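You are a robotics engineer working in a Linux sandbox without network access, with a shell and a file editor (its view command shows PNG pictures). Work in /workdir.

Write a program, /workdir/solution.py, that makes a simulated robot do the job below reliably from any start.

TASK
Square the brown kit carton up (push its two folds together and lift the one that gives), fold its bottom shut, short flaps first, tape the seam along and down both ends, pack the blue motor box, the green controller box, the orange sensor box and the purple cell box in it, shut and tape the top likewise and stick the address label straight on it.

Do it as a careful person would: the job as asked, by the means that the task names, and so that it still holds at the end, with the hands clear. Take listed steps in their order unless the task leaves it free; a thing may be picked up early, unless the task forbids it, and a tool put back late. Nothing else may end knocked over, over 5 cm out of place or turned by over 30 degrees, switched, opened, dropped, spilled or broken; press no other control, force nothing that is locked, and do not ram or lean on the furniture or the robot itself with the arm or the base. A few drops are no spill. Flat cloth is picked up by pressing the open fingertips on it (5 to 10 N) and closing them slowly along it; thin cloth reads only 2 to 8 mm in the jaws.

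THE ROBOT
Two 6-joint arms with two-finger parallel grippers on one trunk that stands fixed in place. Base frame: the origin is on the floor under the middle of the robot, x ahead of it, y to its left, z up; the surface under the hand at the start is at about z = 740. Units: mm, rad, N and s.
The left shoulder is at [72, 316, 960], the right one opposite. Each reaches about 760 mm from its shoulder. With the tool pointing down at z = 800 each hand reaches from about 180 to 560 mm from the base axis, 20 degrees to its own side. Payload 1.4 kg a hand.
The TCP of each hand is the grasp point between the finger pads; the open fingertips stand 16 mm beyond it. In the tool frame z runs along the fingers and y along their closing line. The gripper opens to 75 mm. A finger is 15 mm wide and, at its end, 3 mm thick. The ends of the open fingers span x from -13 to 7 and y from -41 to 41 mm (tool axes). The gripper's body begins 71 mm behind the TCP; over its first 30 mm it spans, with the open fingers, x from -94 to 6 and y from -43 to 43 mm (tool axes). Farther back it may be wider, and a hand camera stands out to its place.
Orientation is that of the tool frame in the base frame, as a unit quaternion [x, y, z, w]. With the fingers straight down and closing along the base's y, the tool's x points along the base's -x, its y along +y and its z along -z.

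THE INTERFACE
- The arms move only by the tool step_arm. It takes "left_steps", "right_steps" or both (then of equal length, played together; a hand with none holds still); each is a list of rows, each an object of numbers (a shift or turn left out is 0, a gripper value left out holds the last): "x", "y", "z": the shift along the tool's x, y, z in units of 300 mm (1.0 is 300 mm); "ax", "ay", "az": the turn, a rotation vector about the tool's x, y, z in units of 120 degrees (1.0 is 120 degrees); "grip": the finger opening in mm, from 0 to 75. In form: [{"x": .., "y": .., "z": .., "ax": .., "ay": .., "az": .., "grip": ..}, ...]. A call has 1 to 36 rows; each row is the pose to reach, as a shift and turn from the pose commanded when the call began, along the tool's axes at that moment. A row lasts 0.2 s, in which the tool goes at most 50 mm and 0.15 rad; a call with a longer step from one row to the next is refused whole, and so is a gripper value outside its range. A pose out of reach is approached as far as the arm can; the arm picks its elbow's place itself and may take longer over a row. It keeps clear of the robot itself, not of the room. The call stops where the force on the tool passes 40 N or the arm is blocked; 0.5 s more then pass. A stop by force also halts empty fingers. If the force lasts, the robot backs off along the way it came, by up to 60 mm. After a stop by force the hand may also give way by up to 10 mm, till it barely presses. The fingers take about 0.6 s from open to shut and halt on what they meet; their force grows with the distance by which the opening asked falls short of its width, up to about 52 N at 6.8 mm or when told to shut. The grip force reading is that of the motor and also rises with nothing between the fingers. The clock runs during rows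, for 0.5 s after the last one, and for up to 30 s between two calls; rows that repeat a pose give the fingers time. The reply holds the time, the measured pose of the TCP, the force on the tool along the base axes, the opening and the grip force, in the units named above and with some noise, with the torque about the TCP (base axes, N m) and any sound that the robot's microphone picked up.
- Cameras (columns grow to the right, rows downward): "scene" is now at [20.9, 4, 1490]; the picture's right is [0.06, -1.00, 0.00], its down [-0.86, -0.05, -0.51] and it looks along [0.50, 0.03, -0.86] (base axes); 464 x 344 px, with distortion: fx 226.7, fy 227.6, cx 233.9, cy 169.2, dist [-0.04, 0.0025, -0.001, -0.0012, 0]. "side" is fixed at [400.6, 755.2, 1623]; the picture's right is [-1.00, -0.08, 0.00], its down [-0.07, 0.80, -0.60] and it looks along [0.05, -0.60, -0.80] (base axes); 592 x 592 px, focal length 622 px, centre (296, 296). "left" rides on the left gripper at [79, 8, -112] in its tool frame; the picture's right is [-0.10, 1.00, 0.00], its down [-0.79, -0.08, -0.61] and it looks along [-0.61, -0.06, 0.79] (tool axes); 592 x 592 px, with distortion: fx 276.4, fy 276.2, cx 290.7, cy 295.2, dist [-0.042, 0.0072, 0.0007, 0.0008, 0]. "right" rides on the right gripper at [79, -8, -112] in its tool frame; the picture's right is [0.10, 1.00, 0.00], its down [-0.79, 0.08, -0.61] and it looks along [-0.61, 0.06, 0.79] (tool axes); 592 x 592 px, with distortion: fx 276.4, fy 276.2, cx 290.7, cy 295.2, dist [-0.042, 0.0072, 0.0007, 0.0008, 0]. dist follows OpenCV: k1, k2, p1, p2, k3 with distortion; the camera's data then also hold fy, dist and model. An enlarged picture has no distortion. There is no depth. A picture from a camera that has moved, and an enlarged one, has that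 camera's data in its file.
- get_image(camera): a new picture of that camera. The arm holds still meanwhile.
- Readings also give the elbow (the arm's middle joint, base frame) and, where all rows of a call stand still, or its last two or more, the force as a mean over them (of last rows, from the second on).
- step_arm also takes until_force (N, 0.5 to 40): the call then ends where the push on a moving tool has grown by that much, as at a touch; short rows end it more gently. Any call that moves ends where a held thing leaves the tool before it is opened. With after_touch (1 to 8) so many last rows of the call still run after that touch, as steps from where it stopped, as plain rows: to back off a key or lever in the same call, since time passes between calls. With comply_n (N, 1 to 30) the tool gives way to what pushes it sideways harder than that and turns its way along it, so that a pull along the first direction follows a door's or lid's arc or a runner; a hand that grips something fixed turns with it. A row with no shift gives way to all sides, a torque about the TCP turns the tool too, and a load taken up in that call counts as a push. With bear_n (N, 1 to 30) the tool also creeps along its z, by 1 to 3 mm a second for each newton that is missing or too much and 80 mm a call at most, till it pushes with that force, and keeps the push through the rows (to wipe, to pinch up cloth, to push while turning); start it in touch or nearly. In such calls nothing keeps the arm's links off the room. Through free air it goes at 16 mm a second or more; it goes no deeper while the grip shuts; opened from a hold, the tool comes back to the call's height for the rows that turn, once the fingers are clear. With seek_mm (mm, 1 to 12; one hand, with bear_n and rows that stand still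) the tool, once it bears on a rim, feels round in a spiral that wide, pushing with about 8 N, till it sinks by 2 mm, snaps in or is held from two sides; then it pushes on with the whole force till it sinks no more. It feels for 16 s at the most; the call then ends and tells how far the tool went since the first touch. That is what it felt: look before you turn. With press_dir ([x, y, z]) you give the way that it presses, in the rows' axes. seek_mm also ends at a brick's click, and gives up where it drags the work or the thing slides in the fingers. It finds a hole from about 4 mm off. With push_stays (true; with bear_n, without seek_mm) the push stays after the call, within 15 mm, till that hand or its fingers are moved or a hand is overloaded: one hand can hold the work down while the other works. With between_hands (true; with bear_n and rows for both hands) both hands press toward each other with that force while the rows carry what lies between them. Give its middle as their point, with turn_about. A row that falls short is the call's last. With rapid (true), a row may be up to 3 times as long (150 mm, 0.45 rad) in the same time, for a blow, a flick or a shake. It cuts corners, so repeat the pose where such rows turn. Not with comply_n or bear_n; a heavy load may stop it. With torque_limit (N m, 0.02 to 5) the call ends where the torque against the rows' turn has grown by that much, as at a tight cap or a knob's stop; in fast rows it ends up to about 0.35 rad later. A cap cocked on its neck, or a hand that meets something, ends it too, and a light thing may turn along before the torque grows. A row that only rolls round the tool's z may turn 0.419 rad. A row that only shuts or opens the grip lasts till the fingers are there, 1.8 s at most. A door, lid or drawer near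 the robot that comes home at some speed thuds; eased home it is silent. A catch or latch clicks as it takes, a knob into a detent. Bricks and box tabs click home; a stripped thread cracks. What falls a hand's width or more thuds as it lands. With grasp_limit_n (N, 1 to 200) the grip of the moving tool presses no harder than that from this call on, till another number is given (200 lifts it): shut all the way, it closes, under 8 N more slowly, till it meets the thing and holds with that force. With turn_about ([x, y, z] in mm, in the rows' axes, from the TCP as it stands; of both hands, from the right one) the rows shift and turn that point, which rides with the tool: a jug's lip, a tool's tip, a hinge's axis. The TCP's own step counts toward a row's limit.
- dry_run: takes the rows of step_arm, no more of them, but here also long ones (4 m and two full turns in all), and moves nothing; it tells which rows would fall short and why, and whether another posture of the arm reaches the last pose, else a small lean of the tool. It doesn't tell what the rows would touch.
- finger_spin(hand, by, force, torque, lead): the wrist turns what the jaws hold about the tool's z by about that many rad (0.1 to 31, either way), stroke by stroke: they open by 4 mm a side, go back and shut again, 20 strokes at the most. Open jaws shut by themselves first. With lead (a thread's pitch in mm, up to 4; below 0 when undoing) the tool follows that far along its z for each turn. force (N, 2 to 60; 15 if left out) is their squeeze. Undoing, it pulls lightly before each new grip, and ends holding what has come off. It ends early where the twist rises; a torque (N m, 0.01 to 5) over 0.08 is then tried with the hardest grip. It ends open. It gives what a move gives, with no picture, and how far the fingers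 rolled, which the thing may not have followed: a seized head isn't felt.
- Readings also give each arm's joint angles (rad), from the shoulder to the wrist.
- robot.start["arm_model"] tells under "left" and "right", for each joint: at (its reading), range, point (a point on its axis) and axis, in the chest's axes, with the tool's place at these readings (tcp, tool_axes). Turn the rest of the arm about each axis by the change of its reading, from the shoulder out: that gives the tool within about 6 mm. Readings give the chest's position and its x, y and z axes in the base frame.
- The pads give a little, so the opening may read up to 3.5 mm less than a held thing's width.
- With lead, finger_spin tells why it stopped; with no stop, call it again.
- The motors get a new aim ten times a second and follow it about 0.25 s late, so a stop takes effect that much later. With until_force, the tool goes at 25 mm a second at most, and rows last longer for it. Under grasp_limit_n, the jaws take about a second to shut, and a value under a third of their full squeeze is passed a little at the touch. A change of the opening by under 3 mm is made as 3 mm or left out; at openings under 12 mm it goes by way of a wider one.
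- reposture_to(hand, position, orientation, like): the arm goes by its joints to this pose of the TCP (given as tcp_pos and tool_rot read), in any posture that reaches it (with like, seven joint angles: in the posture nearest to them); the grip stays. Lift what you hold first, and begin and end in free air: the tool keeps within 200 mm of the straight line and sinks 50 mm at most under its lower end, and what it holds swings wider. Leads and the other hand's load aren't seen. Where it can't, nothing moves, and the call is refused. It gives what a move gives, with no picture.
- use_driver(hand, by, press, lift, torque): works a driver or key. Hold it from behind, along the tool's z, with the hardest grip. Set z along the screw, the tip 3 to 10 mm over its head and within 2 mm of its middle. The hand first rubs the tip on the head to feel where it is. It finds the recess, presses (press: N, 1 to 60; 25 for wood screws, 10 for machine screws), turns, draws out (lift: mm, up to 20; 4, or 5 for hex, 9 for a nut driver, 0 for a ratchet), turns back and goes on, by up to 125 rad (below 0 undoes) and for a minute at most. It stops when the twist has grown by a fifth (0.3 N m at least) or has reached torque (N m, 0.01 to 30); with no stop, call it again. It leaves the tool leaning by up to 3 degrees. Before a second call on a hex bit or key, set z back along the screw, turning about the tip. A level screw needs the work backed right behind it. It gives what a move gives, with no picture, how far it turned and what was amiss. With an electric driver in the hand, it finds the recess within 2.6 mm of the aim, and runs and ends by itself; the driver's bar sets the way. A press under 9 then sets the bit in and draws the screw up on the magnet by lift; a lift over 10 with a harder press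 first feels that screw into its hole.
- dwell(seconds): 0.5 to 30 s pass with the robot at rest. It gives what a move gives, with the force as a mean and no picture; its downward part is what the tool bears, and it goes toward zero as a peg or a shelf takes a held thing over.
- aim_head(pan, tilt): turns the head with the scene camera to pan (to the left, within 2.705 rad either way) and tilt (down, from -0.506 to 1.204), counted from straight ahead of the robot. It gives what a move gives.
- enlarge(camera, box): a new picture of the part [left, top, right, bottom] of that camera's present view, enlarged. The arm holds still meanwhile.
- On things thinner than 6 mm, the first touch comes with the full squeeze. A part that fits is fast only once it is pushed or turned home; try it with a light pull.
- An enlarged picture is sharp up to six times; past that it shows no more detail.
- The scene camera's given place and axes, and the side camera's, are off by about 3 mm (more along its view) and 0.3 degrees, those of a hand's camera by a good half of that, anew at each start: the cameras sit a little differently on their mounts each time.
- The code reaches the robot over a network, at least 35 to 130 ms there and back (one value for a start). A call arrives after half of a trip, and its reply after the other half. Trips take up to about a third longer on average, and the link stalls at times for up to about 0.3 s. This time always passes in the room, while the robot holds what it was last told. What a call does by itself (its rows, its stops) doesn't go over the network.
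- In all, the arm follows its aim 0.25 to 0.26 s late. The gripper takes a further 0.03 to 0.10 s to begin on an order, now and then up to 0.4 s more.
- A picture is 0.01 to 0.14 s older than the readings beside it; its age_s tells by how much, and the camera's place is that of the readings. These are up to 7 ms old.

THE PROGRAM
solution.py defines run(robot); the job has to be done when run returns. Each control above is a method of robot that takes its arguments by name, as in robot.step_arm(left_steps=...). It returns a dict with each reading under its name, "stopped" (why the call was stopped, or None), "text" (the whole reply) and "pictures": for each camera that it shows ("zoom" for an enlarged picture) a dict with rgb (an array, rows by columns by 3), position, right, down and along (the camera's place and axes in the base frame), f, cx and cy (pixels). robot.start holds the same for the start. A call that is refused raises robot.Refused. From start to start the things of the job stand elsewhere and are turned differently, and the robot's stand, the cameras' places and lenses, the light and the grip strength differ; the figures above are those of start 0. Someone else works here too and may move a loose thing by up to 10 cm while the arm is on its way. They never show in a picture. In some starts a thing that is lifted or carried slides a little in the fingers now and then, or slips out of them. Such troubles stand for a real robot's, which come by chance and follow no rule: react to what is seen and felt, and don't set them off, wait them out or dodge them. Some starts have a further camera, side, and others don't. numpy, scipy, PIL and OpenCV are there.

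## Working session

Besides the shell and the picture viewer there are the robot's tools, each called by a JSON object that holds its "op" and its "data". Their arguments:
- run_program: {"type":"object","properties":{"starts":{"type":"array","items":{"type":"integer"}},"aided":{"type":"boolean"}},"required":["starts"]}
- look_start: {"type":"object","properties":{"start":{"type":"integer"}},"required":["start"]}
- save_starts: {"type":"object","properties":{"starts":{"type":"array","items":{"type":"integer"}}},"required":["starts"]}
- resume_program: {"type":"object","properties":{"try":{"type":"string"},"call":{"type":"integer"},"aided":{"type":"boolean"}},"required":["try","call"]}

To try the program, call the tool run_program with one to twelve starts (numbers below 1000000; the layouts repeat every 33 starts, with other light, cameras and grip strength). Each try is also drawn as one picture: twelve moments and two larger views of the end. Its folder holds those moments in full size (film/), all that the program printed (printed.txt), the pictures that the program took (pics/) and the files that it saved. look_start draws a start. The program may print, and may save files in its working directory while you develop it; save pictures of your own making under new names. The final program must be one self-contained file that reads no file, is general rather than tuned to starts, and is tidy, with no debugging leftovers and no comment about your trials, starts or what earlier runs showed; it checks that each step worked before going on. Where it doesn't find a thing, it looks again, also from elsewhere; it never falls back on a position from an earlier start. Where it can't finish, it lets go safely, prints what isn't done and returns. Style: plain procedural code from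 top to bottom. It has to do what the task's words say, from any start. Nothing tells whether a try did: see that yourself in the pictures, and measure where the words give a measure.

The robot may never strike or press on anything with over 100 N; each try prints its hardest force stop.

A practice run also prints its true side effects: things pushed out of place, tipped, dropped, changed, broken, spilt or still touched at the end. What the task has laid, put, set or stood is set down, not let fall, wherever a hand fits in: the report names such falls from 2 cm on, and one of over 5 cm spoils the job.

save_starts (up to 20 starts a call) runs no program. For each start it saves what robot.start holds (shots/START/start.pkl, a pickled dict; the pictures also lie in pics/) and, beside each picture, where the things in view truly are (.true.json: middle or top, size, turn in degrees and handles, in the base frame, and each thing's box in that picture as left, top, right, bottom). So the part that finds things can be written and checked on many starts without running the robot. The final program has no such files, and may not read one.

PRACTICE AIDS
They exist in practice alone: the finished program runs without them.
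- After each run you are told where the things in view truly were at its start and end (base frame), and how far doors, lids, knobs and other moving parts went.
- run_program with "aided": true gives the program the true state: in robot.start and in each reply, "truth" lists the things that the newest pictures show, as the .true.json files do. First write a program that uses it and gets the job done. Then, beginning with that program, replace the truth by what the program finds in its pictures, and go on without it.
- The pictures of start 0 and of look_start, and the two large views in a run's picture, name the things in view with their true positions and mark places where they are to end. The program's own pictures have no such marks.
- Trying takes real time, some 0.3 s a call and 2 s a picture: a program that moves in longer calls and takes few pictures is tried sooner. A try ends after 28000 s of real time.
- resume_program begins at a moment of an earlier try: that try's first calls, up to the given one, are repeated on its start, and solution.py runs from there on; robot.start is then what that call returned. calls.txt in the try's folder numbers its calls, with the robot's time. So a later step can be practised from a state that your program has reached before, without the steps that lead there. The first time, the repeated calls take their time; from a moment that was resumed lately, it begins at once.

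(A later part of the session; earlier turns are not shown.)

View /workdir/v/a.png

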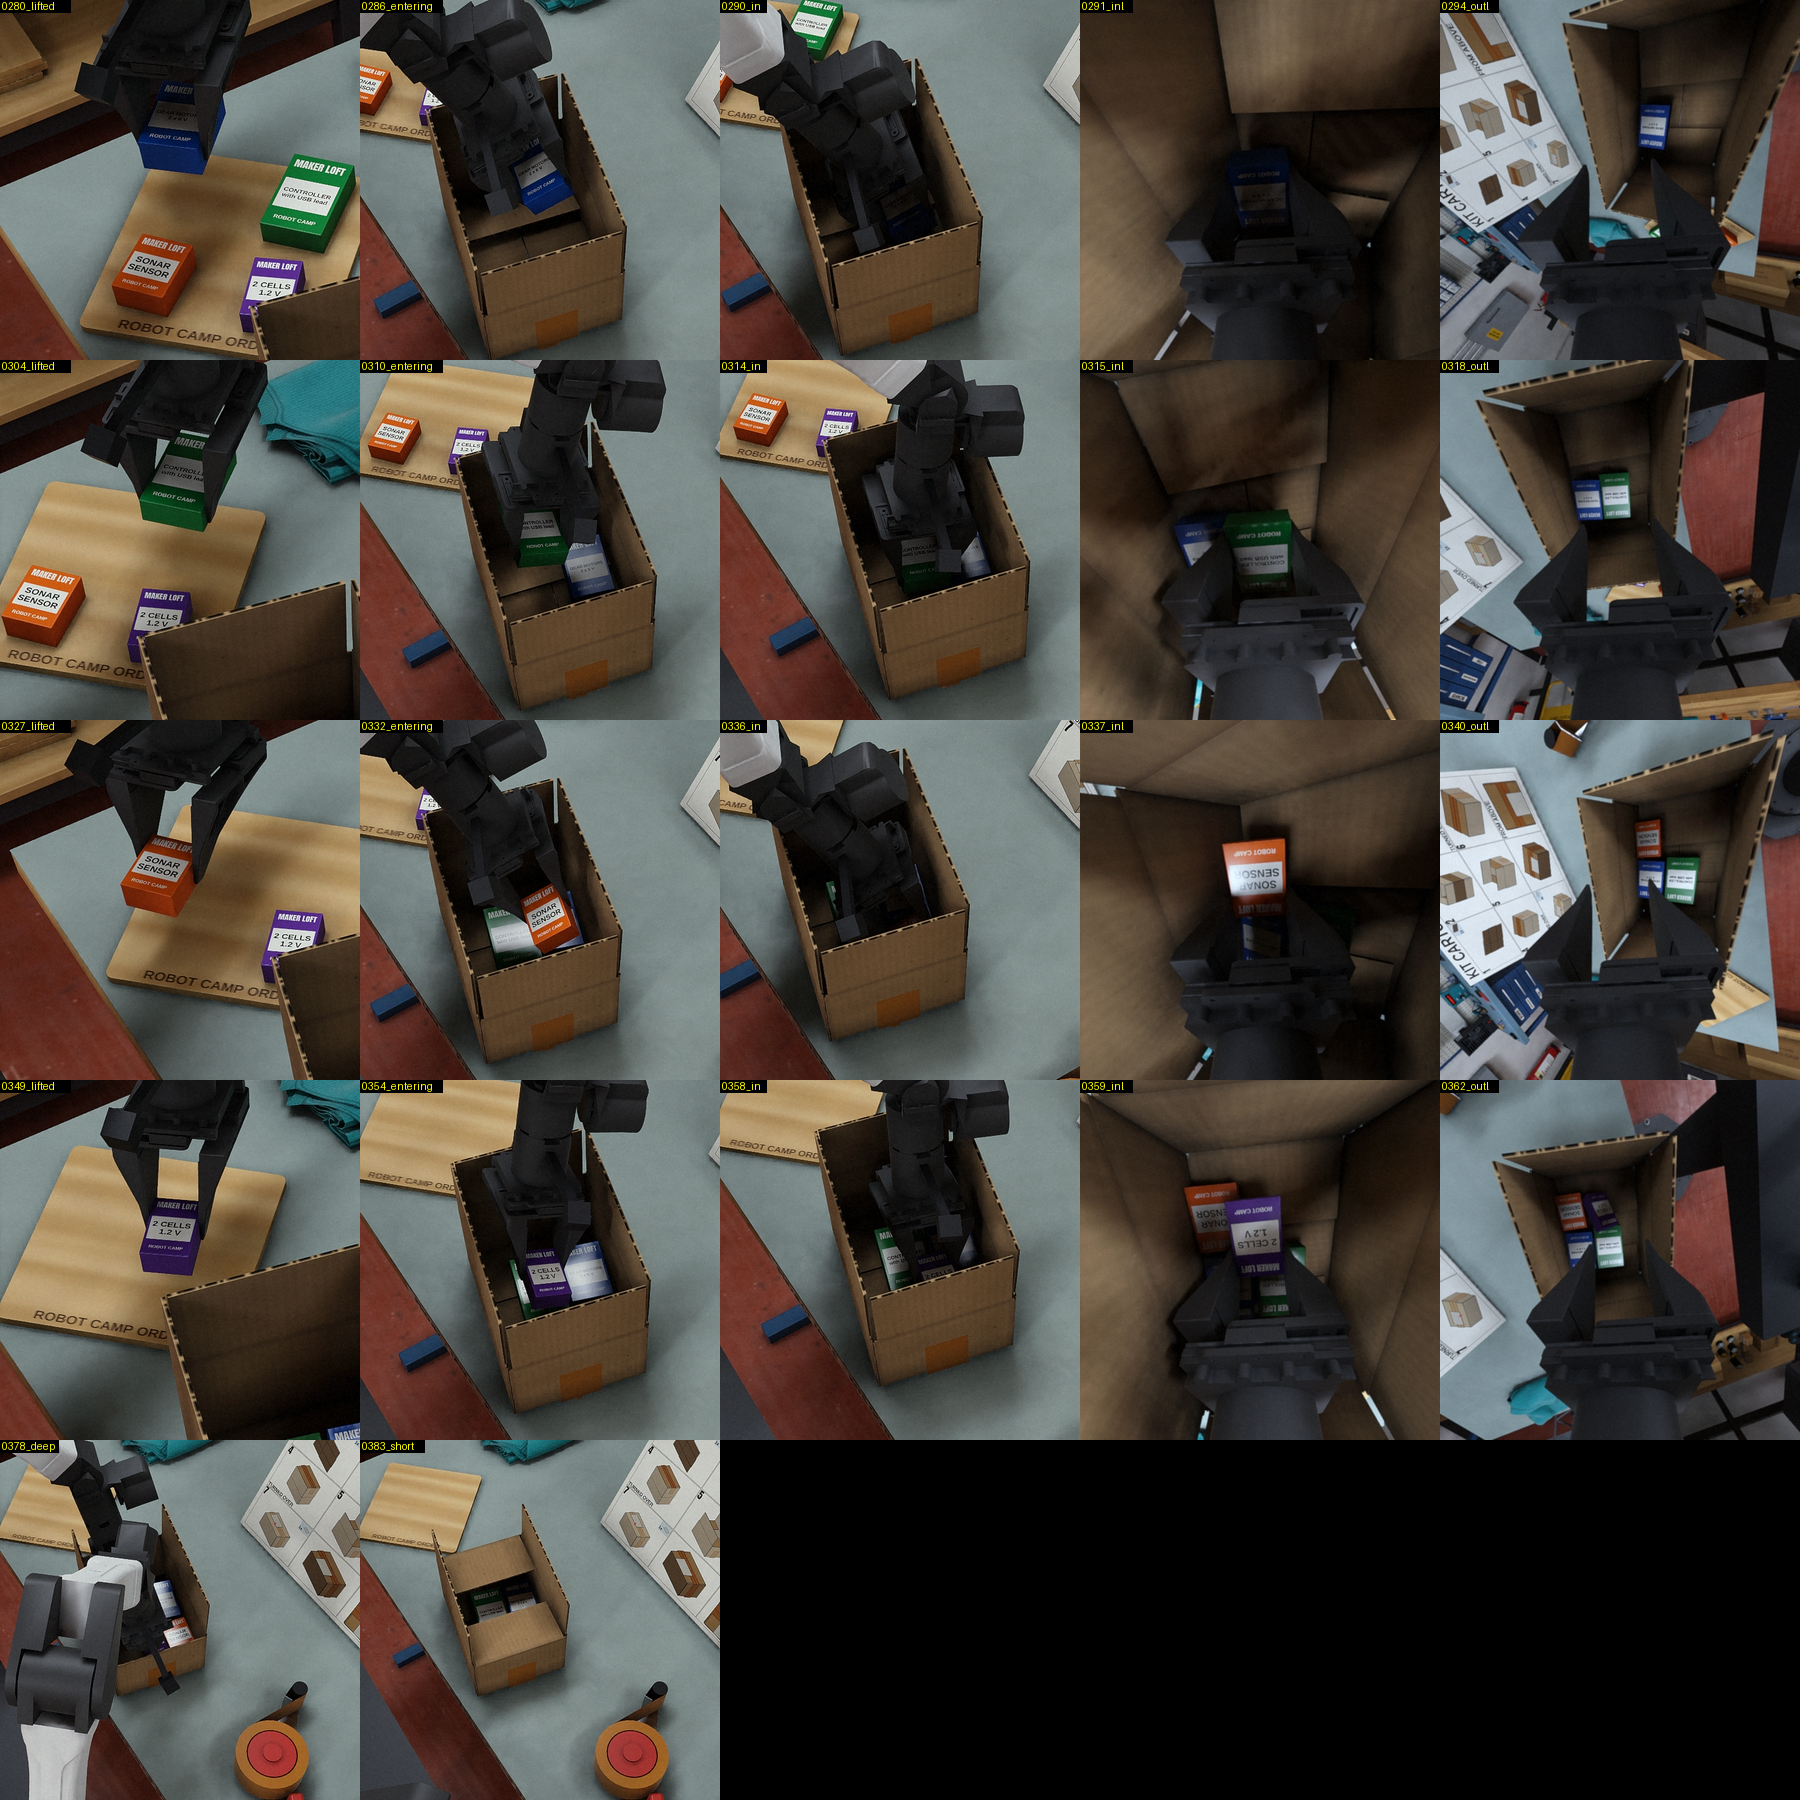

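```bash
cd /workdir && cat src/see.py src/cal.py src/carton.py
```

```text
# ---------------------------------------------------------------- cameras

def camera_pose(pic):
    R = np.column_stack([pic["right"], pic["down"], pic["along"]])
    return pose(pic["position"], Rotation.from_matrix(R).as_matrix())


def picture(camera, points=None):
    """A new picture with its camera's true pose under "C"; with points, an enlargement round them."""
    if points is None:
        pic = dict(call("get_image", camera=camera)["pictures"][camera])
    else:
        whole = S["lens"][camera]
        C = where(camera) @ S["mount"][camera] if camera in HANDS else whole["C"]
        px = project(whole, C, points)
        h, w = whole["rgb"].shape[:2]
        middle, half = (px.min(0) + px.max(0)) / 2, min(0.5, max(1 / 12, (np.ptp(px, axis=0) / (w, h)).max() / 2)) * vec(w, h)
        middle = np.clip(middle, half, (w, h) - half)
        box = [int(round(v)) for v in (*(middle - half), *(middle + half))]
        pic = dict(call("enlarge", camera=camera, box=box)["pictures"]["zoom"])
    if camera in HANDS:
        pic["q"] = under_load(camera, joints_for(camera, camera_pose(pic) @ inv(S["given mount"][camera]))[0])
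        pic["C"] = true_pose(camera, pic["q"]) @ S["mount"][camera]
    else:
        pic["C"] = camera_pose(pic) @ S["mount"][camera]
        pic["hidden"] = behind_arms(pic)
    if points is None:
        S["lens"][camera] = pic
    return pic


def behind_arms(pic):
    """The pixels of a picture that the arms, and what they hold, may cover."""
    mask = np.zeros(pic["rgb"].shape[:2], np.uint8)
    balls = np.vstack([arm_balls(h, where(h), width(h)) for h in HANDS])
    depth = (balls[:, :3] - pic["C"][:3, 3]) @ pic["C"][:3, 2]
    for p, r in zip(project(pic, pic["C"], balls[:, :3]), pic["f"] * (balls[:, 3] + 16) / np.maximum(depth, 100)):
        cv2.circle(mask, (int(p[0]), int(p[1])), int(r), 1, -1)
    return mask > 0


def project(pic, C, points):
    """Pixels of base-frame points in a picture taken from camera pose C."""
    p = (np.asarray(points, float) - C[:3, 3]) @ C[:3, :3]
    depth = np.maximum(p[..., 2], 1.0)
    a, b = np.clip(p[..., 0] / depth, -2, 2), np.clip(p[..., 1] / depth, -2, 2)
    k1, k2, p1, p2, k3 = pic.get("dist", np.zeros(5))
    r = a * a + b * b
    a, b = a * k + 2 * p1 * a * b + p2 * (r + 2 * a * a), b * k + p1 * (r + 2 * b * b) + 2 * p2 * a * b
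    return np.stack([pic["cx"] - 0.5 + pic["f"] * a, pic["cy"] - 0.5 + pic.get("fy", pic["f"]) * b], -1)


def rays(pic, C, pixels):
    K = np.array([[pic["f"], 0, pic["cx"] - 0.5], [0, pic.get("fy", pic["f"]), pic["cy"] - 0.5], [0, 0, 1]])
    p = cv2.undistortPoints(np.asarray(pixels, float).reshape(-1, 1, 2), K, np.asarray(pic.get("dist", np.zeros(5)), float))[:, 0]
    return np.column_stack([p, np.ones(len(p))]) @ C[:3, :3].T


def on_plane(pic, C, pixels, height):
    d = rays(pic, C, pixels)
    return C[:3, 3] + d * ((height - C[2, 3]) / np.minimum(d[:, 2], -1e-3))[:, None]


def plan_view(pic, image, height, area, step=2.0):
    """An image of a picture laid out on a level plane: rows go along x, columns along y."""
    x, y = np.meshgrid(np.arange(area[0], area[1], step), np.arange(area[2], area[3], step), indexing="ij")
    px = project(pic, pic["C"], np.stack([x, y, np.full_like(x, height)], -1)).astype(np.float32)
    return cv2.remap(np.asarray(image, np.float32), px[..., 0], px[..., 1], cv2.INTER_LINEAR)


def find_shape(pic, likeness, height, shape, size, yaws, area, step=2.0, rim=8.0):
    """The best place and turn for a level shape that is alike inside and unlike round it, and its score.
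    shape(x, y) tells how far outside a point lies; size is how far the shape reaches from its origin."""
    view = plan_view(pic, likeness, height, area, step)
    n = int((size + 2 * rim) / step)
    x, y = np.meshgrid(np.arange(-n, n + 1) * step, np.arange(-n, n + 1) * step, indexing="ij")
    best = None, -1.0
    for yaw in yaws:
        c, s = math.cos(math.radians(yaw)), math.sin(math.radians(yaw))
        out = shape(c * x + s * y, c * y - s * x)
        inside, ring = np.clip(0.5 - out / step, 0, 1), np.clip(0.5 - (out - rim) / step, 0, 1)
        ring = ring - inside
        score = cv2.filter2D(view, -1, inside / inside.sum() - 0.5 * ring / ring.sum(), borderType=cv2.BORDER_CONSTANT)
        i, j = np.unravel_index(score.argmax(), score.shape)
        if score[i, j] > best[1]:
            best = pose([area[0] + i * step, area[2] + j * step, height], rot(Z, yaw)), float(score[i, j])
    return best


def oblong(half):
    return lambda x, y: np.maximum(np.abs(x) - half[0], np.abs(y) - half[1])


# ---------------------------------------------------------------- fitting models to pictures

CORNERS = np.array([[a, b, c] for a in (-1, 1) for b in (-1, 1) for c in (-1, 1)], float)


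def brownness(pic):
    if "brown" not in pic:
        rgb = cv2.GaussianBlur(np.asarray(pic["rgb"], np.float32), (0, 0), 0.7)
        pic["light"] = rgb.sum(2)
        pic["brown"] = (rgb[..., 1] - rgb[..., 2]) / (pic["light"] + 40)
    return pic["brown"]


def sample(image, pixels):
    p = np.asarray(pixels, np.float32)
    return cv2.remap(image, p[..., 0], p[..., 1], cv2.INTER_LINEAR, borderMode=cv2.BORDER_REPLICATE)


def outline(pic, C, blocks, spacing=6.0):
    """Points on the outline of some blocks (pose, half size): block, place in it, pixel, outward normal."""
    h, w = pic["rgb"].shape[:2]
    mask = np.zeros((2 * h, 2 * w), np.uint8)
    which, local, ahead, middle = [], [], [], []
    for k, (T, half) in enumerate(blocks):
        corners = CORNERS * half
        if ((at(T, corners) - C[:3, 3]) @ C[:3, 2]).min() < 30:
            continue
        px = project(pic, C, at(T, corners))
        hull = cv2.convexHull(px.astype(np.float32), returnPoints=False)[:, 0]
        rim = []
        for a, b in zip(hull, np.roll(hull, -1)):
            n = int(min(200, np.linalg.norm(px[a] - px[b]) / spacing))
            rim.append(corners[a] + np.linspace(0, 1, 6)[:, None] * (corners[b] - corners[a]))
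            if n:
                p = corners[a] + ((np.arange(n) + 0.5) / n)[:, None] * (corners[b] - corners[a])
                which += [k] * n
                local.append(p)
                ahead.append(at(T, p + unit(corners[b] - corners[a])))
                middle += [px.mean(0)] * n
        cv2.fillPoly(mask, [np.int32((project(pic, C, at(T, np.vstack(rim))) * 2 + 0.5) * 8)], 1, shift=3)
    if not which:
        return np.zeros(0, int), np.zeros((0, 3)), np.zeros((0, 2)), np.zeros((0, 2))
    which, local = np.array(which), np.vstack(local)
    px = project(pic, C, place(blocks, which, local))
    along = project(pic, C, np.vstack(ahead)) - px
    normal = along[:, ::-1] * (1, -1) / (np.linalg.norm(along, axis=1, keepdims=True) + 1e-9)
    normal *= np.sign(((px - np.array(middle)) * normal).sum(1, keepdims=True))
    keep = (px > 3).all(1) & (px < (w - 4, h - 4)).all(1)
    for d in (1.2, 4, 8):
        probe = np.clip(np.int32((px + d * normal) * 2 + 1), 0, (2 * w - 1, 2 * h - 1))
        keep &= mask[probe[:, 1], probe[:, 0]] == 0
        if "hidden" in pic:
            keep &= ~pic["hidden"][probe[:, 1] // 2, probe[:, 0] // 2]
    return which[keep], local[keep], px[keep], normal[keep]


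def place(blocks, which, local):
    T = np.array([b[0] for b in blocks])[which]
    return np.einsum("nij,nj->ni", T[:, :3, :3], local) + T[:, :3, 3]


def brown_edges(pic, px, normal, reach):
    """How far along each normal the brown card ends, and whether that edge was seen."""
    steps = np.arange(-reach - 5, reach + 5.01, 0.5)
    line = px[:, None] + steps[None, :, None] * normal[:, None]
    brown, light = sample(brownness(pic), line), sample(pic["light"], line)
    drop = brown[:, 7:-13] - brown[:, 13:-7]
    drop = np.where((light[:, 20:] > 0.5 * light[:, :-20]) & (brown[:, :-20] - brown[:, 20:] > 0.04), drop, 0)
    s = steps[10:-10]
    best = (drop * np.exp(-0.5 * (s / reach) ** 2)).argmax(1)
    near = np.abs(s[None] - s[best][:, None]) <= 1.5
    weight = np.where(near, np.maximum(drop - 0.6 * drop[np.arange(len(px)), best][:, None], 0), 0) + 1e-9 * near
    return (weight * s).sum(1) / weight.sum(1), drop[np.arange(len(px)), best] > 0.025


def fit(pics, build, x, sigma, reaches, guess=None, near=1.5):
    """Fits numbers x, each good to about sigma, so that the blocks that build(x) gives with the camera poses
    lie on the edges in the pictures. Gives x, and for each picture how many outline points agree of how many."""
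    start, x, sigma = np.array(x, float), np.array(x if guess is None else guess, float), np.array(sigma, float)
    for reach in reaches:
        cameras, blocks = build(x)
        found = []
        for pic, C in zip(pics, cameras):
            which, local, px, normal = outline(pic, C, blocks)
            shift, seen = brown_edges(pic, px, normal, reach) if len(px) else (np.zeros(0), np.zeros(0, bool))
            found.append((which[seen], local[seen], (px + shift[:, None] * normal)[seen], normal[seen], len(px)))

        def misses(x):
            cameras, blocks = build(x)
            return np.concatenate([((project(pic, C, place(blocks, f[0], f[1])) - f[2]) * f[3]).sum(1)
                                   for pic, C, f in zip(pics, cameras, found)])

        r = misses(x)
        J = np.column_stack([(misses(x + d) - r) / 0.01 for d in np.diag(sigma) * 0.01])
        step = np.zeros(len(x))
        for scale in (reach / 2, reach / 3, reach / 4, reach / 5):
            weight = 0.3 / max(1.0, reach / 6) ** 2 / (1 + ((r + J @ step) / max(scale, 0.6)) ** 2)
            step = -np.linalg.solve(J.T @ (J * weight[:, None]) + np.eye(len(x)), J.T @ (weight * r) + (x - start) / sigma)
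        x = x + step * sigma
    parts = np.split(np.abs(misses(x)), np.cumsum([len(f[0]) for f in found])[:-1])
    return x, [(int((p < near).sum()), f[4]) for p, f in zip(parts, found)]


# ---------------------------------------------------------------- the carton

CARD, LONG, SHORT, HIGH_WALL = 3.5, 220.0, 150.0, 101.0
WALLS = ("front", "right", "back", "left")


def panels(T, angle, flaps=None):
    """The carton's twelve panels. T lies under the middle of its front wall, x along it, z into the carton;
    angle is that between the walls; flaps holds the angle by which each (wall, end) is folded in."""
    hinge = T @ pose([-LONG / 2, 0, CARD])
    blocks = {}
    for wall, length, turn in zip(WALLS, (LONG, SHORT) * 2, (angle, 180 - angle) * 2):
        middle = hinge @ pose([length / 2, 0, -CARD / 2])
        blocks[wall] = middle, vec(length / 2, HIGH_WALL / 2, CARD / 2)
        inset, reach = (0.0, 77.0) if length == LONG else (CARD, 69.0)
        for end in (-1, 1):
            crease = middle @ pose([0, end * (HIGH_WALL / 2 - inset), 0], rot(X, end * (flaps or {}).get((wall, end), 0.0)))
            blocks[wall, end] = crease @ pose([0, end * (inset + reach / 2), 0]), vec(length / 2 - 3, reach / 2, CARD / 2)
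        hinge = hinge @ pose([length, 0, 0], rot(Y, -turn))
    return blocks


# ---------------------------------------------------------------- learning where the hands truly are

PARK = {h: pose([190, 500 * SIDE[h], 985], tool_axes(-Z, -X)) for h in HANDS}


def on_table(x):
    return pose([x[0], x[1], TABLE], rot(Z, x[2]))


def table_numbers(T):
    return vec(T[0, 3], T[1, 3], math.degrees(math.atan2(T[1, 0], T[0, 0])))


def find_flat_carton():
    """The pose of the flat carton, and the picture that shows it."""
    for pan, tilt in ((0.0, 1.04), (0.2, 0.95), (-0.2, 1.15)):
        call("aim_head", pan=pan, tilt=tilt)
        pic = picture("scene")
        brown = np.clip((brownness(pic) - 0.04) / 0.04, 0, 1)
        T, score = find_shape(pic, brown, TABLE + 9, oblong((185, 125)), 224, range(-135, -44, 3), (150, 800, -450, 450), 4.0, 12.0)
        if score < 0.6:
            continue
        pic = picture("scene", at(T, CORNERS * (215, 160, 0)))
        x, agree = fit([pic], lambda x: ([pic["C"]], list(panels(on_table(x), 2).values())),
                       table_numbers(T @ pose([-75, 0, 0])), (15, 15, 4), (14, 8, 5, 3))
        if agree[0][0] > 0.3 * agree[0][1]:
            return on_table(x), pic
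    raise Trouble("I can't find the flat carton")


def viewpoints(hand, target, count):
    """Poses in widely different postures from which the hand's camera sees a point."""
    s, choices = SIDE[hand], []
    for x, y, z, roll in itertools.product((220, 300, 380, 460), (150, 230, 310), (960, 1030), range(0, 360, 20)):
        eye = vec(x, s * y, z)
        R = tool_axes(target - eye, rot(Z, roll) @ X) @ rot(Y, 25)
        T = pose(eye - R @ vec(79, 0, -112), R)
        q, margin = motor_joints(hand, T)
        body = at(T, [[0, 41, 16], [0, -41, 16], [100, 0, -112], [-94, 0, -90], WRIST])
        clear = body[:, 2].min() > 845 and (s * body[:, 1]).min() > 35 and 185 < body[:, 0].min() and body[:, 0].max() < 570
        if margin > 0.15 and q[1] > 0.1 and q[2] < 2.3 and clear and np.linalg.norm(target - eye) < 450:
            choices.append((q * (1, 1, 1, 1, 1.5, 0.6), T))
    if len(choices) < count:
        raise Trouble("the carton is out of the hands' sight")
    chosen = [min(choices, key=lambda c: c[0][5])]
    while len(chosen) < count:
        chosen.append(max(choices, key=lambda c: min(np.linalg.norm(c[0] - d[0]) for d in chosen)))
    return [T for _, T in sorted(chosen, key=lambda c: c[0][5])]


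def fingertip_pixel(light, guess):
    u, v = np.int32(np.round(guess))
    big = cv2.resize(light[v - 16:v + 24, u - 16:u + 16], None, fx=4, fy=4, interpolation=cv2.INTER_CUBIC)
    dark, bright = np.percentile(big[-24:], 15), np.median(big[:40])
    parts = cv2.connectedComponents(np.uint8(big < (dark + bright) / 2))[1]
    rows, columns = np.nonzero(parts == np.bincount(parts[-1], parts[-1] > 0).argmax())
    if bright < 1.5 * dark + 20 or rows.min() < 4:
        return guess
    return vec(u - 16.4 + columns[rows < rows.min() + 6].mean() / 4, v - 16.5 + rows.min() / 4)


def camera_mount(hand, pics):
    """Where the camera sits on the hand, from where it sees the open fingertips."""
    M, tips = S["given mount"][hand], np.array([[6.2, -39.15, 16], [6.2, 39.15, 16]])
    light = np.sort([np.asarray(p["rgb"], np.float32).sum(2) for p in pics], 0)[-2]
    guess = project(pics[0], M, tips)
    seen = np.array([fingertip_pixel(light, g) for g in guess])
    J = np.column_stack([(project(pics[0], shifted(M, d), tips) - guess).ravel() for d in np.eye(3)])
    return shifted(M, np.linalg.solve(J.T @ J + np.eye(3) * 0.05, J.T @ (seen - guess).ravel()))


def solve_errors(carton, scene, pics):
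    """Fits the arms' errors, the head camera's error and the carton's place to the pictures of the carton."""
    mounts = {h: camera_mount(h, pics[h]) for h in HANDS}
    arm = [1.0, 1.5, 1.5, 3.5, 2.5, 3.5, 10, 10, 7, 0.4, 0.4, 0.05] + [0.7] * 3 + [0.17] * 3

    def mount(hand, x):
        return pose(TIP) @ nudge(x[12:18]) @ pose(-TIP) @ mounts[hand]

    def cameras(hand, x):
        return [true_pose(hand, p["q"], x[:12]) @ mount(hand, x) for p in pics[hand]]

    flat = list(panels(carton, 2).values())
    first = [fit(pics[h], lambda x: (cameras(h, x), flat), np.zeros(18), arm, (40, 30, 20, 12, 8))[0] for h in HANDS]
    x, agree = fit([scene] + pics["left"] + pics["right"],
                   lambda x: ([scene["C"] @ nudge(x[3:9])] + cameras("left", x[9:27]) + cameras("right", x[27:]),
                              list(panels(on_table(x), 2).values())),
                   np.r_[table_numbers(carton), np.zeros(42)], [8, 8, 2, 3, 3, 6, 0.3, 0.3, 0.3] + arm * 2, (6, 4, 3, 3),
                   np.r_[table_numbers(carton), np.zeros(6), first[0], first[1]])
    good = np.array([a > 0.3 * n for a, n in agree[1:]])
    if min(part.mean() for part in np.split(good, 2)) < 0.7:
        return None
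    S["mount"]["scene"] = S["mount"]["scene"] @ nudge(x[3:9])
    S["lens"]["scene"]["C"] = camera_pose(S["lens"]["scene"]) @ S["mount"]["scene"]
    for h, part in zip(HANDS, (x[9:27], x[27:])):
        S["error"][h], S["mount"][h] = part[:12], mount(h, part)
        S["aim"][h] = true_pose(h, joints_for(h, S["sent"][h])[0])
    return on_table(x)


def calibrate():
    """Looks at the flat carton with every camera; gives the carton's pose."""
    start = S["robot"].start["pictures"]
    S["given mount"] = {h: inv(read_pose(h)) @ camera_pose(start[h]) for h in HANDS}
    S["mount"] = dict(S["given mount"], scene=np.eye(4))
    S["lens"] = {h: start[h] for h in HANDS}
    for _ in range(3):
        travel(PARK, grips={h: 75 for h in HANDS})
        carton, scene = find_flat_carton()
        views = {h: viewpoints(h, at(carton, [75, 0, 0]), 5) for h in HANDS}
        pics = {h: [] for h in HANDS}
        for k in range(5):
            travel({h: views[h][k] for h in HANDS}, hold=2)
            for h in HANDS:
                pics[h].append(picture(h))
        note("calibration", (carton, scene, pics))
        carton = solve_errors(carton, scene, pics)
        if carton is not None:
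            return carton
    raise Trouble("the hands' cameras don't agree on where the carton is")


# ---------------------------------------------------------------- finding the squared carton

STANCES = {"lying": rot(X, 0), "bottom up": rot(X, -90), "bottom away": rot(X, 180), "upright": rot(X, 90), "on end": rot(Y, -90) @ rot(X, -90)}
SHORT_FLAPS, LONG_FLAPS = ("left", "right"), ("front", "back")
BOTTOM, TOP = -1, 1
HALF = vec(LONG / 2 + CARD, SHORT / 2 + CARD)


def carton_pose(stance, x):
    """The pose of the carton's middle from its x, y, turn and the angle between its walls."""
    lying = CARD + SHORT / 2 * math.sin(math.radians(x[3]))
    height = {"bottom up": HIGH_WALL / 2 + 77, "upright": (HIGH_WALL + CARD) / 2, "on end": HALF[0]}.get(stance, lying)
    return pose([x[0], x[1], TABLE + height], rot(Z, x[2]) @ STANCES[stance])


def tube(stance, x, flaps=None):
    a = math.radians(x[3])
    foot = pose([-SHORT / 2 * math.cos(a), 0, -CARD - SHORT / 2 * math.sin(a)])
    return panels(carton_pose(stance, x) @ foot, x[3], S["flaps"] if flaps is None else flaps)


def carton_is(stance, x):
    S["carton"] = stance, np.array(x, float)
    S["things"]["carton"] = list(tube(stance, x).values())


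def carton_room(stance, x, flaps=None):
    """How near the carton would be to the other things, and to slipping off the table."""
    spots = np.array([[a, b, 0] for a in np.linspace(-1, 1, 5) for b in (-1, 1)])
    points = np.vstack([at(T, spots * half) for T, half in tube(stance, x, flaps).values()])
    others = [b for name, t in S["things"].items() if name not in ("table", "carton") for b in t]
    return min(distance(np.pad(points, ((0, 0), (0, 1))), others), x[0] - S["edge"] - 45 - 45 * abs(math.sin(math.radians(x[2]))))


def silhouette(pic, blocks, scale):
    mask = np.zeros([n // scale for n in pic["rgb"].shape[:2]], np.uint8)
    for px in project(pic, pic["C"], np.array([at(T, CORNERS * half) for T, half in blocks]).reshape(-1, 8, 3)):
        cv2.fillConvexPoly(mask, cv2.convexHull(np.int32(((px + 0.5) / scale - 0.5) * 8)), 1, shift=3)
    return mask > 0


def climb(score, x, steps, rounds=4):
    """Climbs to the best score near x with ever finer steps."""
    x, best = np.array(x, float), score(x)
    for size in 0.5 ** np.arange(rounds):
        for _ in range(12):
            before = best
            for d in np.diag(steps)[np.flatnonzero(steps)] * size:
                for trial in (x + d, x - d):
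                    value = score(trial)
                    if value > best:
                        x, best = trial, value
                        break
            if best == before:
                break
    return x, best


def match_carton(pic, stance, x, widely):
    """The carton's numbers that fit a picture's brown best, the share of its outline that is seen there, and of how many points."""
    h, w = pic["rgb"].shape[:2]
    brown = np.clip((brownness(pic) - 0.055) / 0.015, -1, 1) * ~pic["hidden"]
    brown = cv2.resize(brown, (w // 2, h // 2), interpolation=cv2.INTER_AREA)
    rigid = S["flaps"] != {}

    def score(x):
        return brown[silhouette(pic, tube(stance, x).values(), 2)].sum() if 1 < x[3] < 136 else -1e9

    starts = [np.array(x, float)]
    if widely:
        starts += [x + vec(a, b, c, 0) for a in (-70, 70) for b in (-70, 70) for c in (-40, 0, 40)]
    x = max((climb(score, s, (16, 16, 8, 0 if rigid else 12), 3) for s in starts), key=lambda c: c[1])[0]
    x, [(good, count)] = fit([pic], lambda x: ([pic["C"]], list(tube(stance, x).values())), x, (10, 10, 5, 1 if rigid else 8), (8, 5, 3, 3), near=2.3)
    return x, good / max(1, count), count


def carton_picture(span):
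    pic = picture("scene", vec(*S["carton"][1][:2], TABLE + 110) + CORNERS * (span - 40, span, 110))
    note("carton", (pic, *S["carton"], dict(S["flaps"])))
    return pic


def find_carton(others=()):
    """Looks for the carton with the hands out of the way; it may also have one of some other stances."""
    travel(PARK)
    stance, x = S["carton"]
    for tilt, span in ((None, 230), (0.95, 400), (1.15, 400)):
        if tilt:
            call("aim_head", pan=0.0, tilt=tilt)
            picture("scene")
        pic = carton_picture(span)
        found = [(*match_carton(pic, stance, x, span > 230), stance)]
        if found[0][1] < 0.75:
            found += [(*match_carton(pic, s, x, True), s) for s in (stance, *others)]
        seen, share, _, standing = max(found, key=lambda f: f[1])
        report(standing, seen, share)
        if share > 0.6:
            return carton_is(standing, seen)
    raise Trouble("I can't find the carton")


def carton_stayed(within=6.0):
    """Looks past the hands whether the carton is still where it was; if not, finds it anew."""
    stance, x = S["carton"]
    pic = carton_picture(230)
    seen, [(good, count)] = fit([pic], lambda x: ([pic["C"]], list(tube(stance, x).values())), x, (6, 6, 3, 0.5), (10, 6, 3, 3), near=2.3)
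    print(f"[{DEV['n']}] stayed {seen-x} {good}/{count}")
    if good >= 0.6 * count and np.abs((seen - x) * (1, 1, 2, 0)).max() < within:
        return True
    find_carton()
    return False


def easiest(choices, ease, enough=10.0):
    """The first of some choices that is easy enough, or else the easiest."""
    best = -math.inf, None
    for choice in choices:
        best = max(best, (ease(choice), choice), key=lambda b: b[0])
        if best[0] >= enough:
            break
    return best


def ease_of(keys, opening, but=("carton",)):
    """How much room the hands' poses leave, in mm, to the other things and to the ends of their reach."""
    reach = 120 * min(reach_margin(h, poses) for h, poses in keys.items())
    if reach < 3:
        return reach - 50
    return min(reach, *(room(h, poses, opening, but) for h, poses in keys.items()))
```

```bash
cd /workdir && cat src/things.py src/square.py src/tape.py
```

```text
# ---------------------------------------------------------------- finding the other things

BOXES = {"blue": (vec(37.5, 25, 14), 241, 18), "green": (vec(42.5, 27, 11), 146, 17),
         "orange": (vec(30, 22.5, 12), 33, 10), "purple": (vec(31, 20, 11), 293, 18)}
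BOARD = TABLE + 8
LABEL, FEEDER = vec(57, 38, 0), (pose([26, 0, -37.5]), vec(59, 60, 37.5))
ROLL = vec(-107, 58.5, 0)


def colours(pic):
    """Hue in degrees, strength of colour and brightness of each pixel."""
    rgb = cv2.GaussianBlur(np.asarray(pic["rgb"], np.float32), (0, 0), 0.7)
    a, b = ((rgb[..., k] - rgb[..., k + 1]) / (rgb.sum(2) + 40) for k in (0, 1))
    return np.degrees(np.arctan2(b, a)), np.hypot(a, b), rgb.mean(2)


def hued(pic, hue, spread, least=0.06):
    """1 where a picture has a hue, -1 where it has another, 0 where it is grey."""
    hues, strength, _ = colours(pic)
    return np.clip((spread - np.abs((hues - hue + 180) % 360 - 180)) / 3, -1, 1) * np.clip((strength - least) / 0.04 + 0.5, 0, 1)


def disc(centre, radius, heights):
    return np.array([centre + vec(radius * math.cos(a), radius * math.sin(a), z) for a in np.arange(24) * math.pi / 12 for z in heights])


def match(pic, guesses, parts):
    """Shifts and turns level poses till the parts (corners, likeness), painted in order, cover what is most like them.
    Gives the best pose, and the pixels under the last part."""
    likeness = np.array([like for _, like in parts])
    canvas = np.zeros(likeness.shape[1:], np.uint8)

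    def score(T):
        canvas[:] = 0
        for k, (corners, _) in enumerate(parts):
            cv2.fillConvexPoly(canvas, cv2.convexHull(np.int32(project(pic, pic["C"], at(T, corners)) * 8)), k + 1, shift=3)
        x, y, w, h = cv2.boundingRect(canvas)
        return sum(like[y:y + h, x:x + w][canvas[y:y + h, x:x + w] == k + 1].sum() for k, like in enumerate(likeness))

    def best_near(T):
        x = climb(lambda x: score(T @ pose([x[0], x[1], 0], rot(Z, x[2]))), np.zeros(3), (4, 4, 6), 5)[0]
        return T @ pose([x[0], x[1], 0], rot(Z, x[2]))

    T = max(map(best_near, guesses), key=score)
    score(T)
    return T, canvas == len(parts)


def share_of(likeness, pixels):
    return likeness[pixels].sum() / max(1, pixels.sum())


def round_about(T, span):
    return T[0, 3] - span, T[0, 3] + span, T[1, 3] - span, T[1, 3] + span


def see_box(pic, area, name, hidden=(), floor=BOARD):
    """A box's pose (its middle, x along it) in an area of the table, or None."""
    half, hue, spread = BOXES[name]
    hues, strength, light = colours(pic)
    like = hued(pic, hue, spread + np.interp(strength, (0.18, 0.24), (0, 10)), 0.05)
    like[silhouette(pic, [(T, size + 4) for T, size in hidden], 1)] = 0
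    pale = np.clip((0.05 - strength) / 0.02, 0, 1) * np.clip(light / 120, 0, 1)
    T = find_shape(pic, np.maximum(like, 0) * (hues % 360 > 22) * np.clip(strength / 0.25, 0.3, 1), floor + half[2], oblong(half + 2), 55, range(0, 180, 15), area, 3.0)[0]
    wood = cv2.dilate(np.float32(like < -0.5), np.ones((41, 41)))
    T, inside = match(pic, [T @ pose(0 * Z, rot(Z, a)) for a in (0, 45, 90, 135)], [(CORNERS * half, like + 0.4 * pale * wood)])
    return T if share_of(like, inside) > 0.15 else None


def see_gun(pic, area):
    """The tape gun's pose, from its red core and handle, or None."""
    red = hued(pic, 1, 10, 0.1)

    def shape(x, y):
        return np.minimum(np.hypot(x, y) - 37, oblong((66, 13))(x + 127, y + 25))

    T, score = find_shape(pic, np.maximum(red, 0), TABLE + 50, shape, 200, range(-90, 150, 5), area, 4.0, 12.0)
    if score < 0.4:
        return None
    red -= 0.3 * (1 - np.abs(red)) * np.clip(colours(pic)[2] / 100, 0, 1)
    T, core = match(pic, [shifted(T, -21 * Z)], [(CORNERS * (64.5, 10, 15.5) + (-127.5, -25, 0), red), (disc(0 * Z, 36.5, [27.5]), red)])
    return T @ pose(-ROLL) if share_of(red, core) > 0.4 else None


def see_label(pic, area):
    """The pose of the label on its feeder, with x toward the feeder's back, or None."""
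    _, strength, light = colours(pic)
    view = plan_view(pic, light, TABLE + 75, area, 4.0)
    dark, bright = np.percentile(view[view > 0], (2, 99))
    white = np.clip((light - dark) / (bright - dark) * 4 - 2, -1, 1) * (strength < 0.12)

    def shape(x, y):
        return np.where(x < -30, 100, oblong(LABEL)(x, y))

    T, score = find_shape(pic, (white + 1) / 2, TABLE + 75, shape, 70, range(-60, 61, 5), area, 3.0, 18.0)
    T, paper = match(pic, [T], [(at(FEEDER[0], CORNERS * (FEEDER[1] - (4, 4, 0))), -white), (CORNERS * LABEL, white)])
    feeder = silhouette(pic, [(T @ FEEDER[0], FEEDER[1])], 1) & ~paper
    return T if score > 0.4 and share_of(white, paper) > 0.2 and share_of(white, feeder) < -0.3 else None


def gun_blocks(G):
    """The tape gun: roller, roll, handle and side plate. G lies in the roller, with -x toward the handle."""
    return [(G, vec(12, 12, 26), 12), (G @ pose(ROLL), vec(55, 55, 29), 55), (G @ pose([-228, 33.5, 0]), vec(71, 11, 17)),
            (G @ pose([-50, 18, 0], rot(Z, -20)), vec(50, 22, 29))]


def it_is(name, T):
    """Notes where a thing lies, and gives that pose."""
    S["places"][name] = T
    S["things"][name] = gun_blocks(T) if name == "gun" else [(T, LABEL), (T @ FEEDER[0], FEEDER[1])] if name == "label" else [(T, BOXES[name][0])]
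    return T


def see(name, pic, area):
    if name in BOXES:
        return see_box(pic, area, name, S["things"].get("carton", ()))
    return see_gun(pic, area) if name == "gun" else see_label(pic, area)


def find(name, area):
    """Looks for a thing in an area with the head's camera, then all over the table, then with the head turned."""
    travel(PARK)
    side = 1 if name in BOXES else -1
    for pan, region in ((0.0, area), (0.0, (190, 720, -660, 660)), (0.35 * side, (190, 720, -660, 660))):
        if pan:
            call("aim_head", pan=pan, tilt=1.04)
            picture("scene")
        T = see(name, picture("scene", [[x, y, z] for x in region[:2] for y in region[2:] for z in (TABLE, TABLE + 75)]), region)
        if T is not None:
            middle = T @ pose(ROLL - (35, 0, 0)) if name == "gun" else T
            T = see(name, picture("scene", at(middle, CORNERS * (170 if name == "gun" else 90, 90, 40))), round_about(middle, 170))
        if pan:
            call("aim_head", pan=0.0, tilt=1.04)
            picture("scene")
        if T is not None:
            report_thing(name, T)
            return it_is(name, T)
    raise Trouble(f"I can't find the {name}" + " box" * (name in BOXES))


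def find_easel(pic):
    """The leaning sheet behind the carton, from the nearest of its brown drawings."""
    brown = (brownness(pic) > 0.05) & ~silhouette(pic, [(T, half + 16) for name, blocks in S["things"].items() if name != "table" for T, half, *_ in blocks], 1)
    rows = np.flatnonzero(plan_view(pic, brown, TABLE, (500, 900, -220, 80), 4.0).mean(1) > 0.08)
    foot = 500 + 4 * rows[0] - 25 if len(rows) else 900
    S["things"]["easel"] = [(pose([foot, 0, TABLE], rot(Y, 33)) @ pose([20, 0, 150]), vec(20, 350, 160))]


def survey(flat):
    """Finds all the things round the flat carton."""
    S["things"]["carton"] = list(panels(flat, 2).values())
    find("gun", (250, 700, -560, -120))
    find("label", (300, 700, -640, -320))
    area = (200, 680, 100, 600)
    for name in ("purple", "green", "blue", "orange"):
        find(name, area)
        area = round_about(pose(np.mean([T[:3, 3] for name, T in S["places"].items() if name in BOXES], 0)), 200)
    find_easel(picture("scene"))


# ---------------------------------------------------------------- squaring the carton up

EDGE = vec(6, 0, 16)


def heading(yaw):
    u = rot(Z, yaw) @ X
    return u, np.cross(Z, u)


def together(steps, **options):
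    return move({h: [step[h] for step in steps] for h in steps[0]}, **options)


def leaning(u, inward):
    """Fingers down, leaning along u and closing along it, with the camera toward the robot."""
    return tool_axes(math.tan(math.radians(inward)) * u - Z, np.cross(u, Z))


def wall_pose(point, inward, dip, slant):
    """Both fingertips on a wall at a point: slant off the wall's plane, and in it dip below the way ahead."""
    ahead = np.cross(Z, inward) * -np.sign(inward[1])
    d = math.cos(math.radians(dip)) * ahead - math.sin(math.radians(dip)) * Z
    return tip_pose(point, tool_axes(math.cos(math.radians(slant)) * d + math.sin(math.radians(slant)) * inward, inward), EDGE)


def drag_flat(T, goal):
    """Draws the flat carton over the table with two fingertips on it."""
    points = {"left": vec(-70, -30, 8), "right": vec(110, -30, 12)}

    def on(T, h):
        return tip_pose(at(T, points[h]), leaning(T[:3, 0], 10 * SIDE[h]))

    way = {h: on(goal, h)[:3, 3] - on(T, h)[:3, 3] for h in HANDS}
    travel({h: shifted(on(T, h), 80 * Z) for h in HANDS}, grips={h: 0 for h in HANDS})
    move({h: [shifted(on(T, h), 15 * Z), shifted(on(T, h), -3 * Z), pressing(h, on(T, h), -6 * Z)]
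          + [pressing(h, on(blend(T, goal, t), h), -6 * Z + 3 * unit(way[h])) for t in (0.05, 0.5, 1)] for h in HANDS}, speed=100)
    move({h: [where(h), shifted(where(h), 80 * Z)] for h in HANDS})


def lift_fold(T, height):
    """Pushes the two folds together, lifts the right one and takes it over past the square, so that the carton stays up."""
    o, u = T[:3, 3], T[:3, 0]
    L, R = tip_pose(o - 118 * u, leaning(u, 35)), tip_pose(o + 268 * u + height * Z, leaning(u, -35))
    travel({"left": shifted(L, 90 * Z), "right": shifted(R, 90 * Z)}, grips={h: 0 for h in HANDS})
    move({"left": [shifted(L, 15 * Z), shifted(L, -5 * Z)], "right": [shifted(R, 15 * Z), R]}, speed=90)
    settle({"right": R}, 0.8)
    lag = (S["aim"]["right"][:3, 3] - R[:3, 3]) * Z
    L = tip_pose(at(where("left"), TIP), L[:3, :3])
    move({"left": pressing("left", L, -20 * Z), "right": pressing("right", shifted(R, lag - 14 * u), -3 * u)}, speed=70)
    fold, stop = at(where("right"), TIP), at(L, TIP)
    show('touch'); print('fold',(fold-o)@T[:3,:3],'stop',(stop-o)@T[:3,:3])

    def arc(angle, push):
        point = fold - SHORT * u + SHORT * (rot(np.cross(u, Z), angle) @ u) - min(5, angle / 2.4) * Z
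        return pressing("right", tip_pose(point, R[:3, :3]), push if np.ndim(push) else push * unit(stop - point))

    def both(angle, push):
        return {"left": pressing("left", L, push / 2 * u - (12 + push / 3) * Z), "right": arc(angle, push)}

    for steps in (((0, 30), (4.5, 32)), ((8, 28), (13, 18), (25, 11)), ((45, 7), (70, 6), (92, 5))):
        if together([both(*step) for step in steps], speed=90):
            return
        show(f'arc{steps[-1]}')
        if (at(where("right"), TIP) - at(S["aim"]["right"], TIP)) @ u < steps[-1][1] * 0.9:
            return
    fold = at(where("right"), TIP) + SHORT * (u - Z) + 2.6 * u + 5 * Z
    move({"left": pressing("left", L, 3 * u - 10 * Z), "right": [arc(98, -4.5 * u - 4 * Z), arc(98, -3 * u - 14 * Z)]}, speed=70)
    L = where("left")
    move({"left": [L, shifted(L, 30 * Z - 20 * u), shifted(L, 150 * Z - 150 * u)]}, speed=150)
    move({"right": [arc(angle, -2 * u - 12 * Z) for angle in (110, 122, 133)]}, speed=70)
    show('over',['right'])
    call("dwell", seconds=6)
    move({"right": [arc(133, 0 * Z)] + [shifted(arc(angle, 0 * Z), 6 * Z) for angle in (120, 105, 90)]}, speed=80)


def hands_up(height=70):
    """Takes both hands off what they touch, up and outward."""
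    move({h: [where(h), shifted(where(h), height * Z + 0.3 * height * SIDE[h] * Y)] for h in HANDS}, speed=150)


def push_lying(x, goal_y):
    """Pushes the lying carton sideways by the foot of a wall."""
    u, w = heading(x[2])
    hand = "left" if goal_y < x[1] else "right"
    foot = vec(x[0], x[1], TABLE + 12) - SHORT / 2 * math.cos(math.radians(x[3])) * u

    def beside(middle, u, gap):
        return wall_pose(middle - SIDE[hand] * (HALF[0] + gap) * u, SIDE[hand] * u, 90, 42)

    end = vec(x[0], goal_y, foot[2])
    travel({hand: shifted(beside(foot, u, 45), 170 * Z)}, grips={hand: 70})
    move({hand: [shifted(beside(foot, u, 45), 45 * Z), beside(foot, u, 12), beside(foot, u, -5), beside(end, -Y, -6),
                 beside(end, -Y, 20), shifted(beside(end, -Y, 50), 170 * Z)]}, speed=120)


# ---------------------------------------------------------------- taping

GUN_HOLD = pose([-196, 33.5, -4], tool_axes(vec(0.2, 0, -0.98), X))
GUN_BALLS = np.array([[0, 0, z, 14] for z in (-13, 13)] + [[x, 33.5, 0, 18] for x in (-235, -260, -285)] + [[-32, 14, 0, 28]]
                     + [[-107 + 28 * math.cos(a), 58.5 + 28 * math.sin(a), z, 27] for a in range(6) for z in (-5, 5)], float)
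ROLLER = 12.0


def holding(hand, T, balls, weight=0.0, centre=(0, 0, 0)):
    """Notes that a hand carries a thing, which lies at T in the tool's frame."""
    S["held"][hand] = np.column_stack([at(T, balls[:, :3]), balls[:, 3]])
    S["load"][hand] = weight, at(T, centre)


def heard(sound):
    return any(line.startswith("heard") and sound in line for line in S["reply"]["text"].split("\n"))


def tape_seam(o, u, w, hold):
    """Rolls tape up the far end, along the seam and down the near end; hold is the tool's pose in the gun's frame."""
    frame, roller = pose(o + 2 * Z, np.column_stack([-u, -w, Z])), inv(hold)[:3, 3]
    end, trim, finger = HALF[0] + ROLLER, np.zeros(3), where("left")

    def tool(along, up, lean):
        x = -(rot(w, -lean) @ Z)
        return pose(at(frame, [along, 0, up]), np.column_stack([x, np.cross(-w, x), -w])) @ hold

    def roll(stops, free=(), within=6.0, speed=70):
        """Goes by stops (along, up, lean, push along, push up), and makes up for what the roller lags on the free axes."""
        ripped = False
        for _ in range(3):
            if move({"right": [pressing("right", tool(*s[:3]), frame[:3, :3] @ (trim + (s[3], 0, s[4])), roller) for s in stops],
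                     "left": [pressing("left", finger, 0.5 * s[3] * u - 24 * Z, EDGE) for s in stops]}, speed=speed, turn=0.5):
                raise Trouble("the tape gun was held up")
            ripped, stops = ripped or heard("rip"), stops[-1:]
            G=where('right')@inv(hold); print(f"[{DEV['n']}] {np.array(stops[0])} at {at(inv(frame),G[:3,3])} lean {math.degrees(math.atan2(G[:3,0]@u,-G[2,0])):.0f} roll {math.degrees(math.asin(G[2,2])):.0f} trim {trim} F {force('right')@frame[:3,:3]} L {at(inv(frame),at(where('left'),EDGE))} {force('left')@frame[:3,:3]} apart {between(*(arm_balls(h,where(h),width(h)) for h in HANDS)):.0f}",[l for l in S['reply']['text'].split('\n') if 'hear' in l])
            if not free:
                break
            lag, need = shortfall("right", tool(*stops[0][:3]), roller, frame[:3, free].T)
            trim[list(free)] = np.clip(trim[list(free)] + 0.7 * need, -2.5, 2.5)
            if np.abs(lag).max() < within:
                break
        return ripped

    def look(n,d):
        if DEV.get('film'): snap(n,'side',at(frame,[d,0,-10]),300); tell()

    travel({"right": shifted(tool(-end - 30, -20, 3), -60 * w)})
    roll([(-end - 28, -45, 3, 0, 0), (-end - 14, -62, 3, 0, 0)], (1, 2), speed=120)
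    roll([(-end, -62, 3, 0, 0), (-end, -62, 3, 6, 0)])
    roll([(-end, -18, 3, 6, 0.8)], (1, 2), 10)
    roll([(-end, -8, 4, 2, 0.8), (-end + 3, 20, 7, 0.8, 0.8), (-end + 26, 20, 10, 0.8, 0)], (0, 1, 2), 9)
    trim[2] = 0
    roll([(-end + 26, ROLLER, 10, 0.8, -8)], (0, 1), 10)
    roll([(-30, ROLLER, 10, 0.8, -8)], (0, 1), 10); look('mid',0)
    S['trim']=trim; mark('mid')
    finger = finger_across(o, u, w, -48, 0, along=10)
    move({"left": [where("left"), shifted(where("left"), 18 * Z), shifted(finger, 18 * Z), finger]}, speed=120)
    finger = where("left")
    roll([(-30, ROLLER, 10, 0.8, -8)]); look('back',0)
    roll([(50, ROLLER, 15, 0.8, -8), (end - 32, ROLLER, 30, 0.8, -7)], (0, 1), 10); look('end',end)
    S['trim']=trim; mark('end')
    roll([(end - 24, ROLLER, 35, 0.5, -2), (end - 14, ROLLER + 6, 40, 0.5, 0), (end + 14, ROLLER + 2, 47, 0.5, 0), (end + 14, -22, 47, 0, -0.5)], (0, 1, 2), 8); look('out',end)
    trim[0] = 0
    roll([(end, -22, 47, 0, 0), (end, -22, 47, -6, 0)]); look('last',end)
    roll([(end, -60, 47, -6, -0.8)], (1, 2), 10); look('down',end)
    mark('down')
    roll([(end + 8, -60, 25, -4, -0.8)]); look('cut',end)
    trim[:] = 0
    roll([(end + 8, -60, 25, 0, 0), (end + 45, -50, 25, 0, 0), (end + 45, 40, 20, 0, 0)], speed=120); look('off',end)
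```

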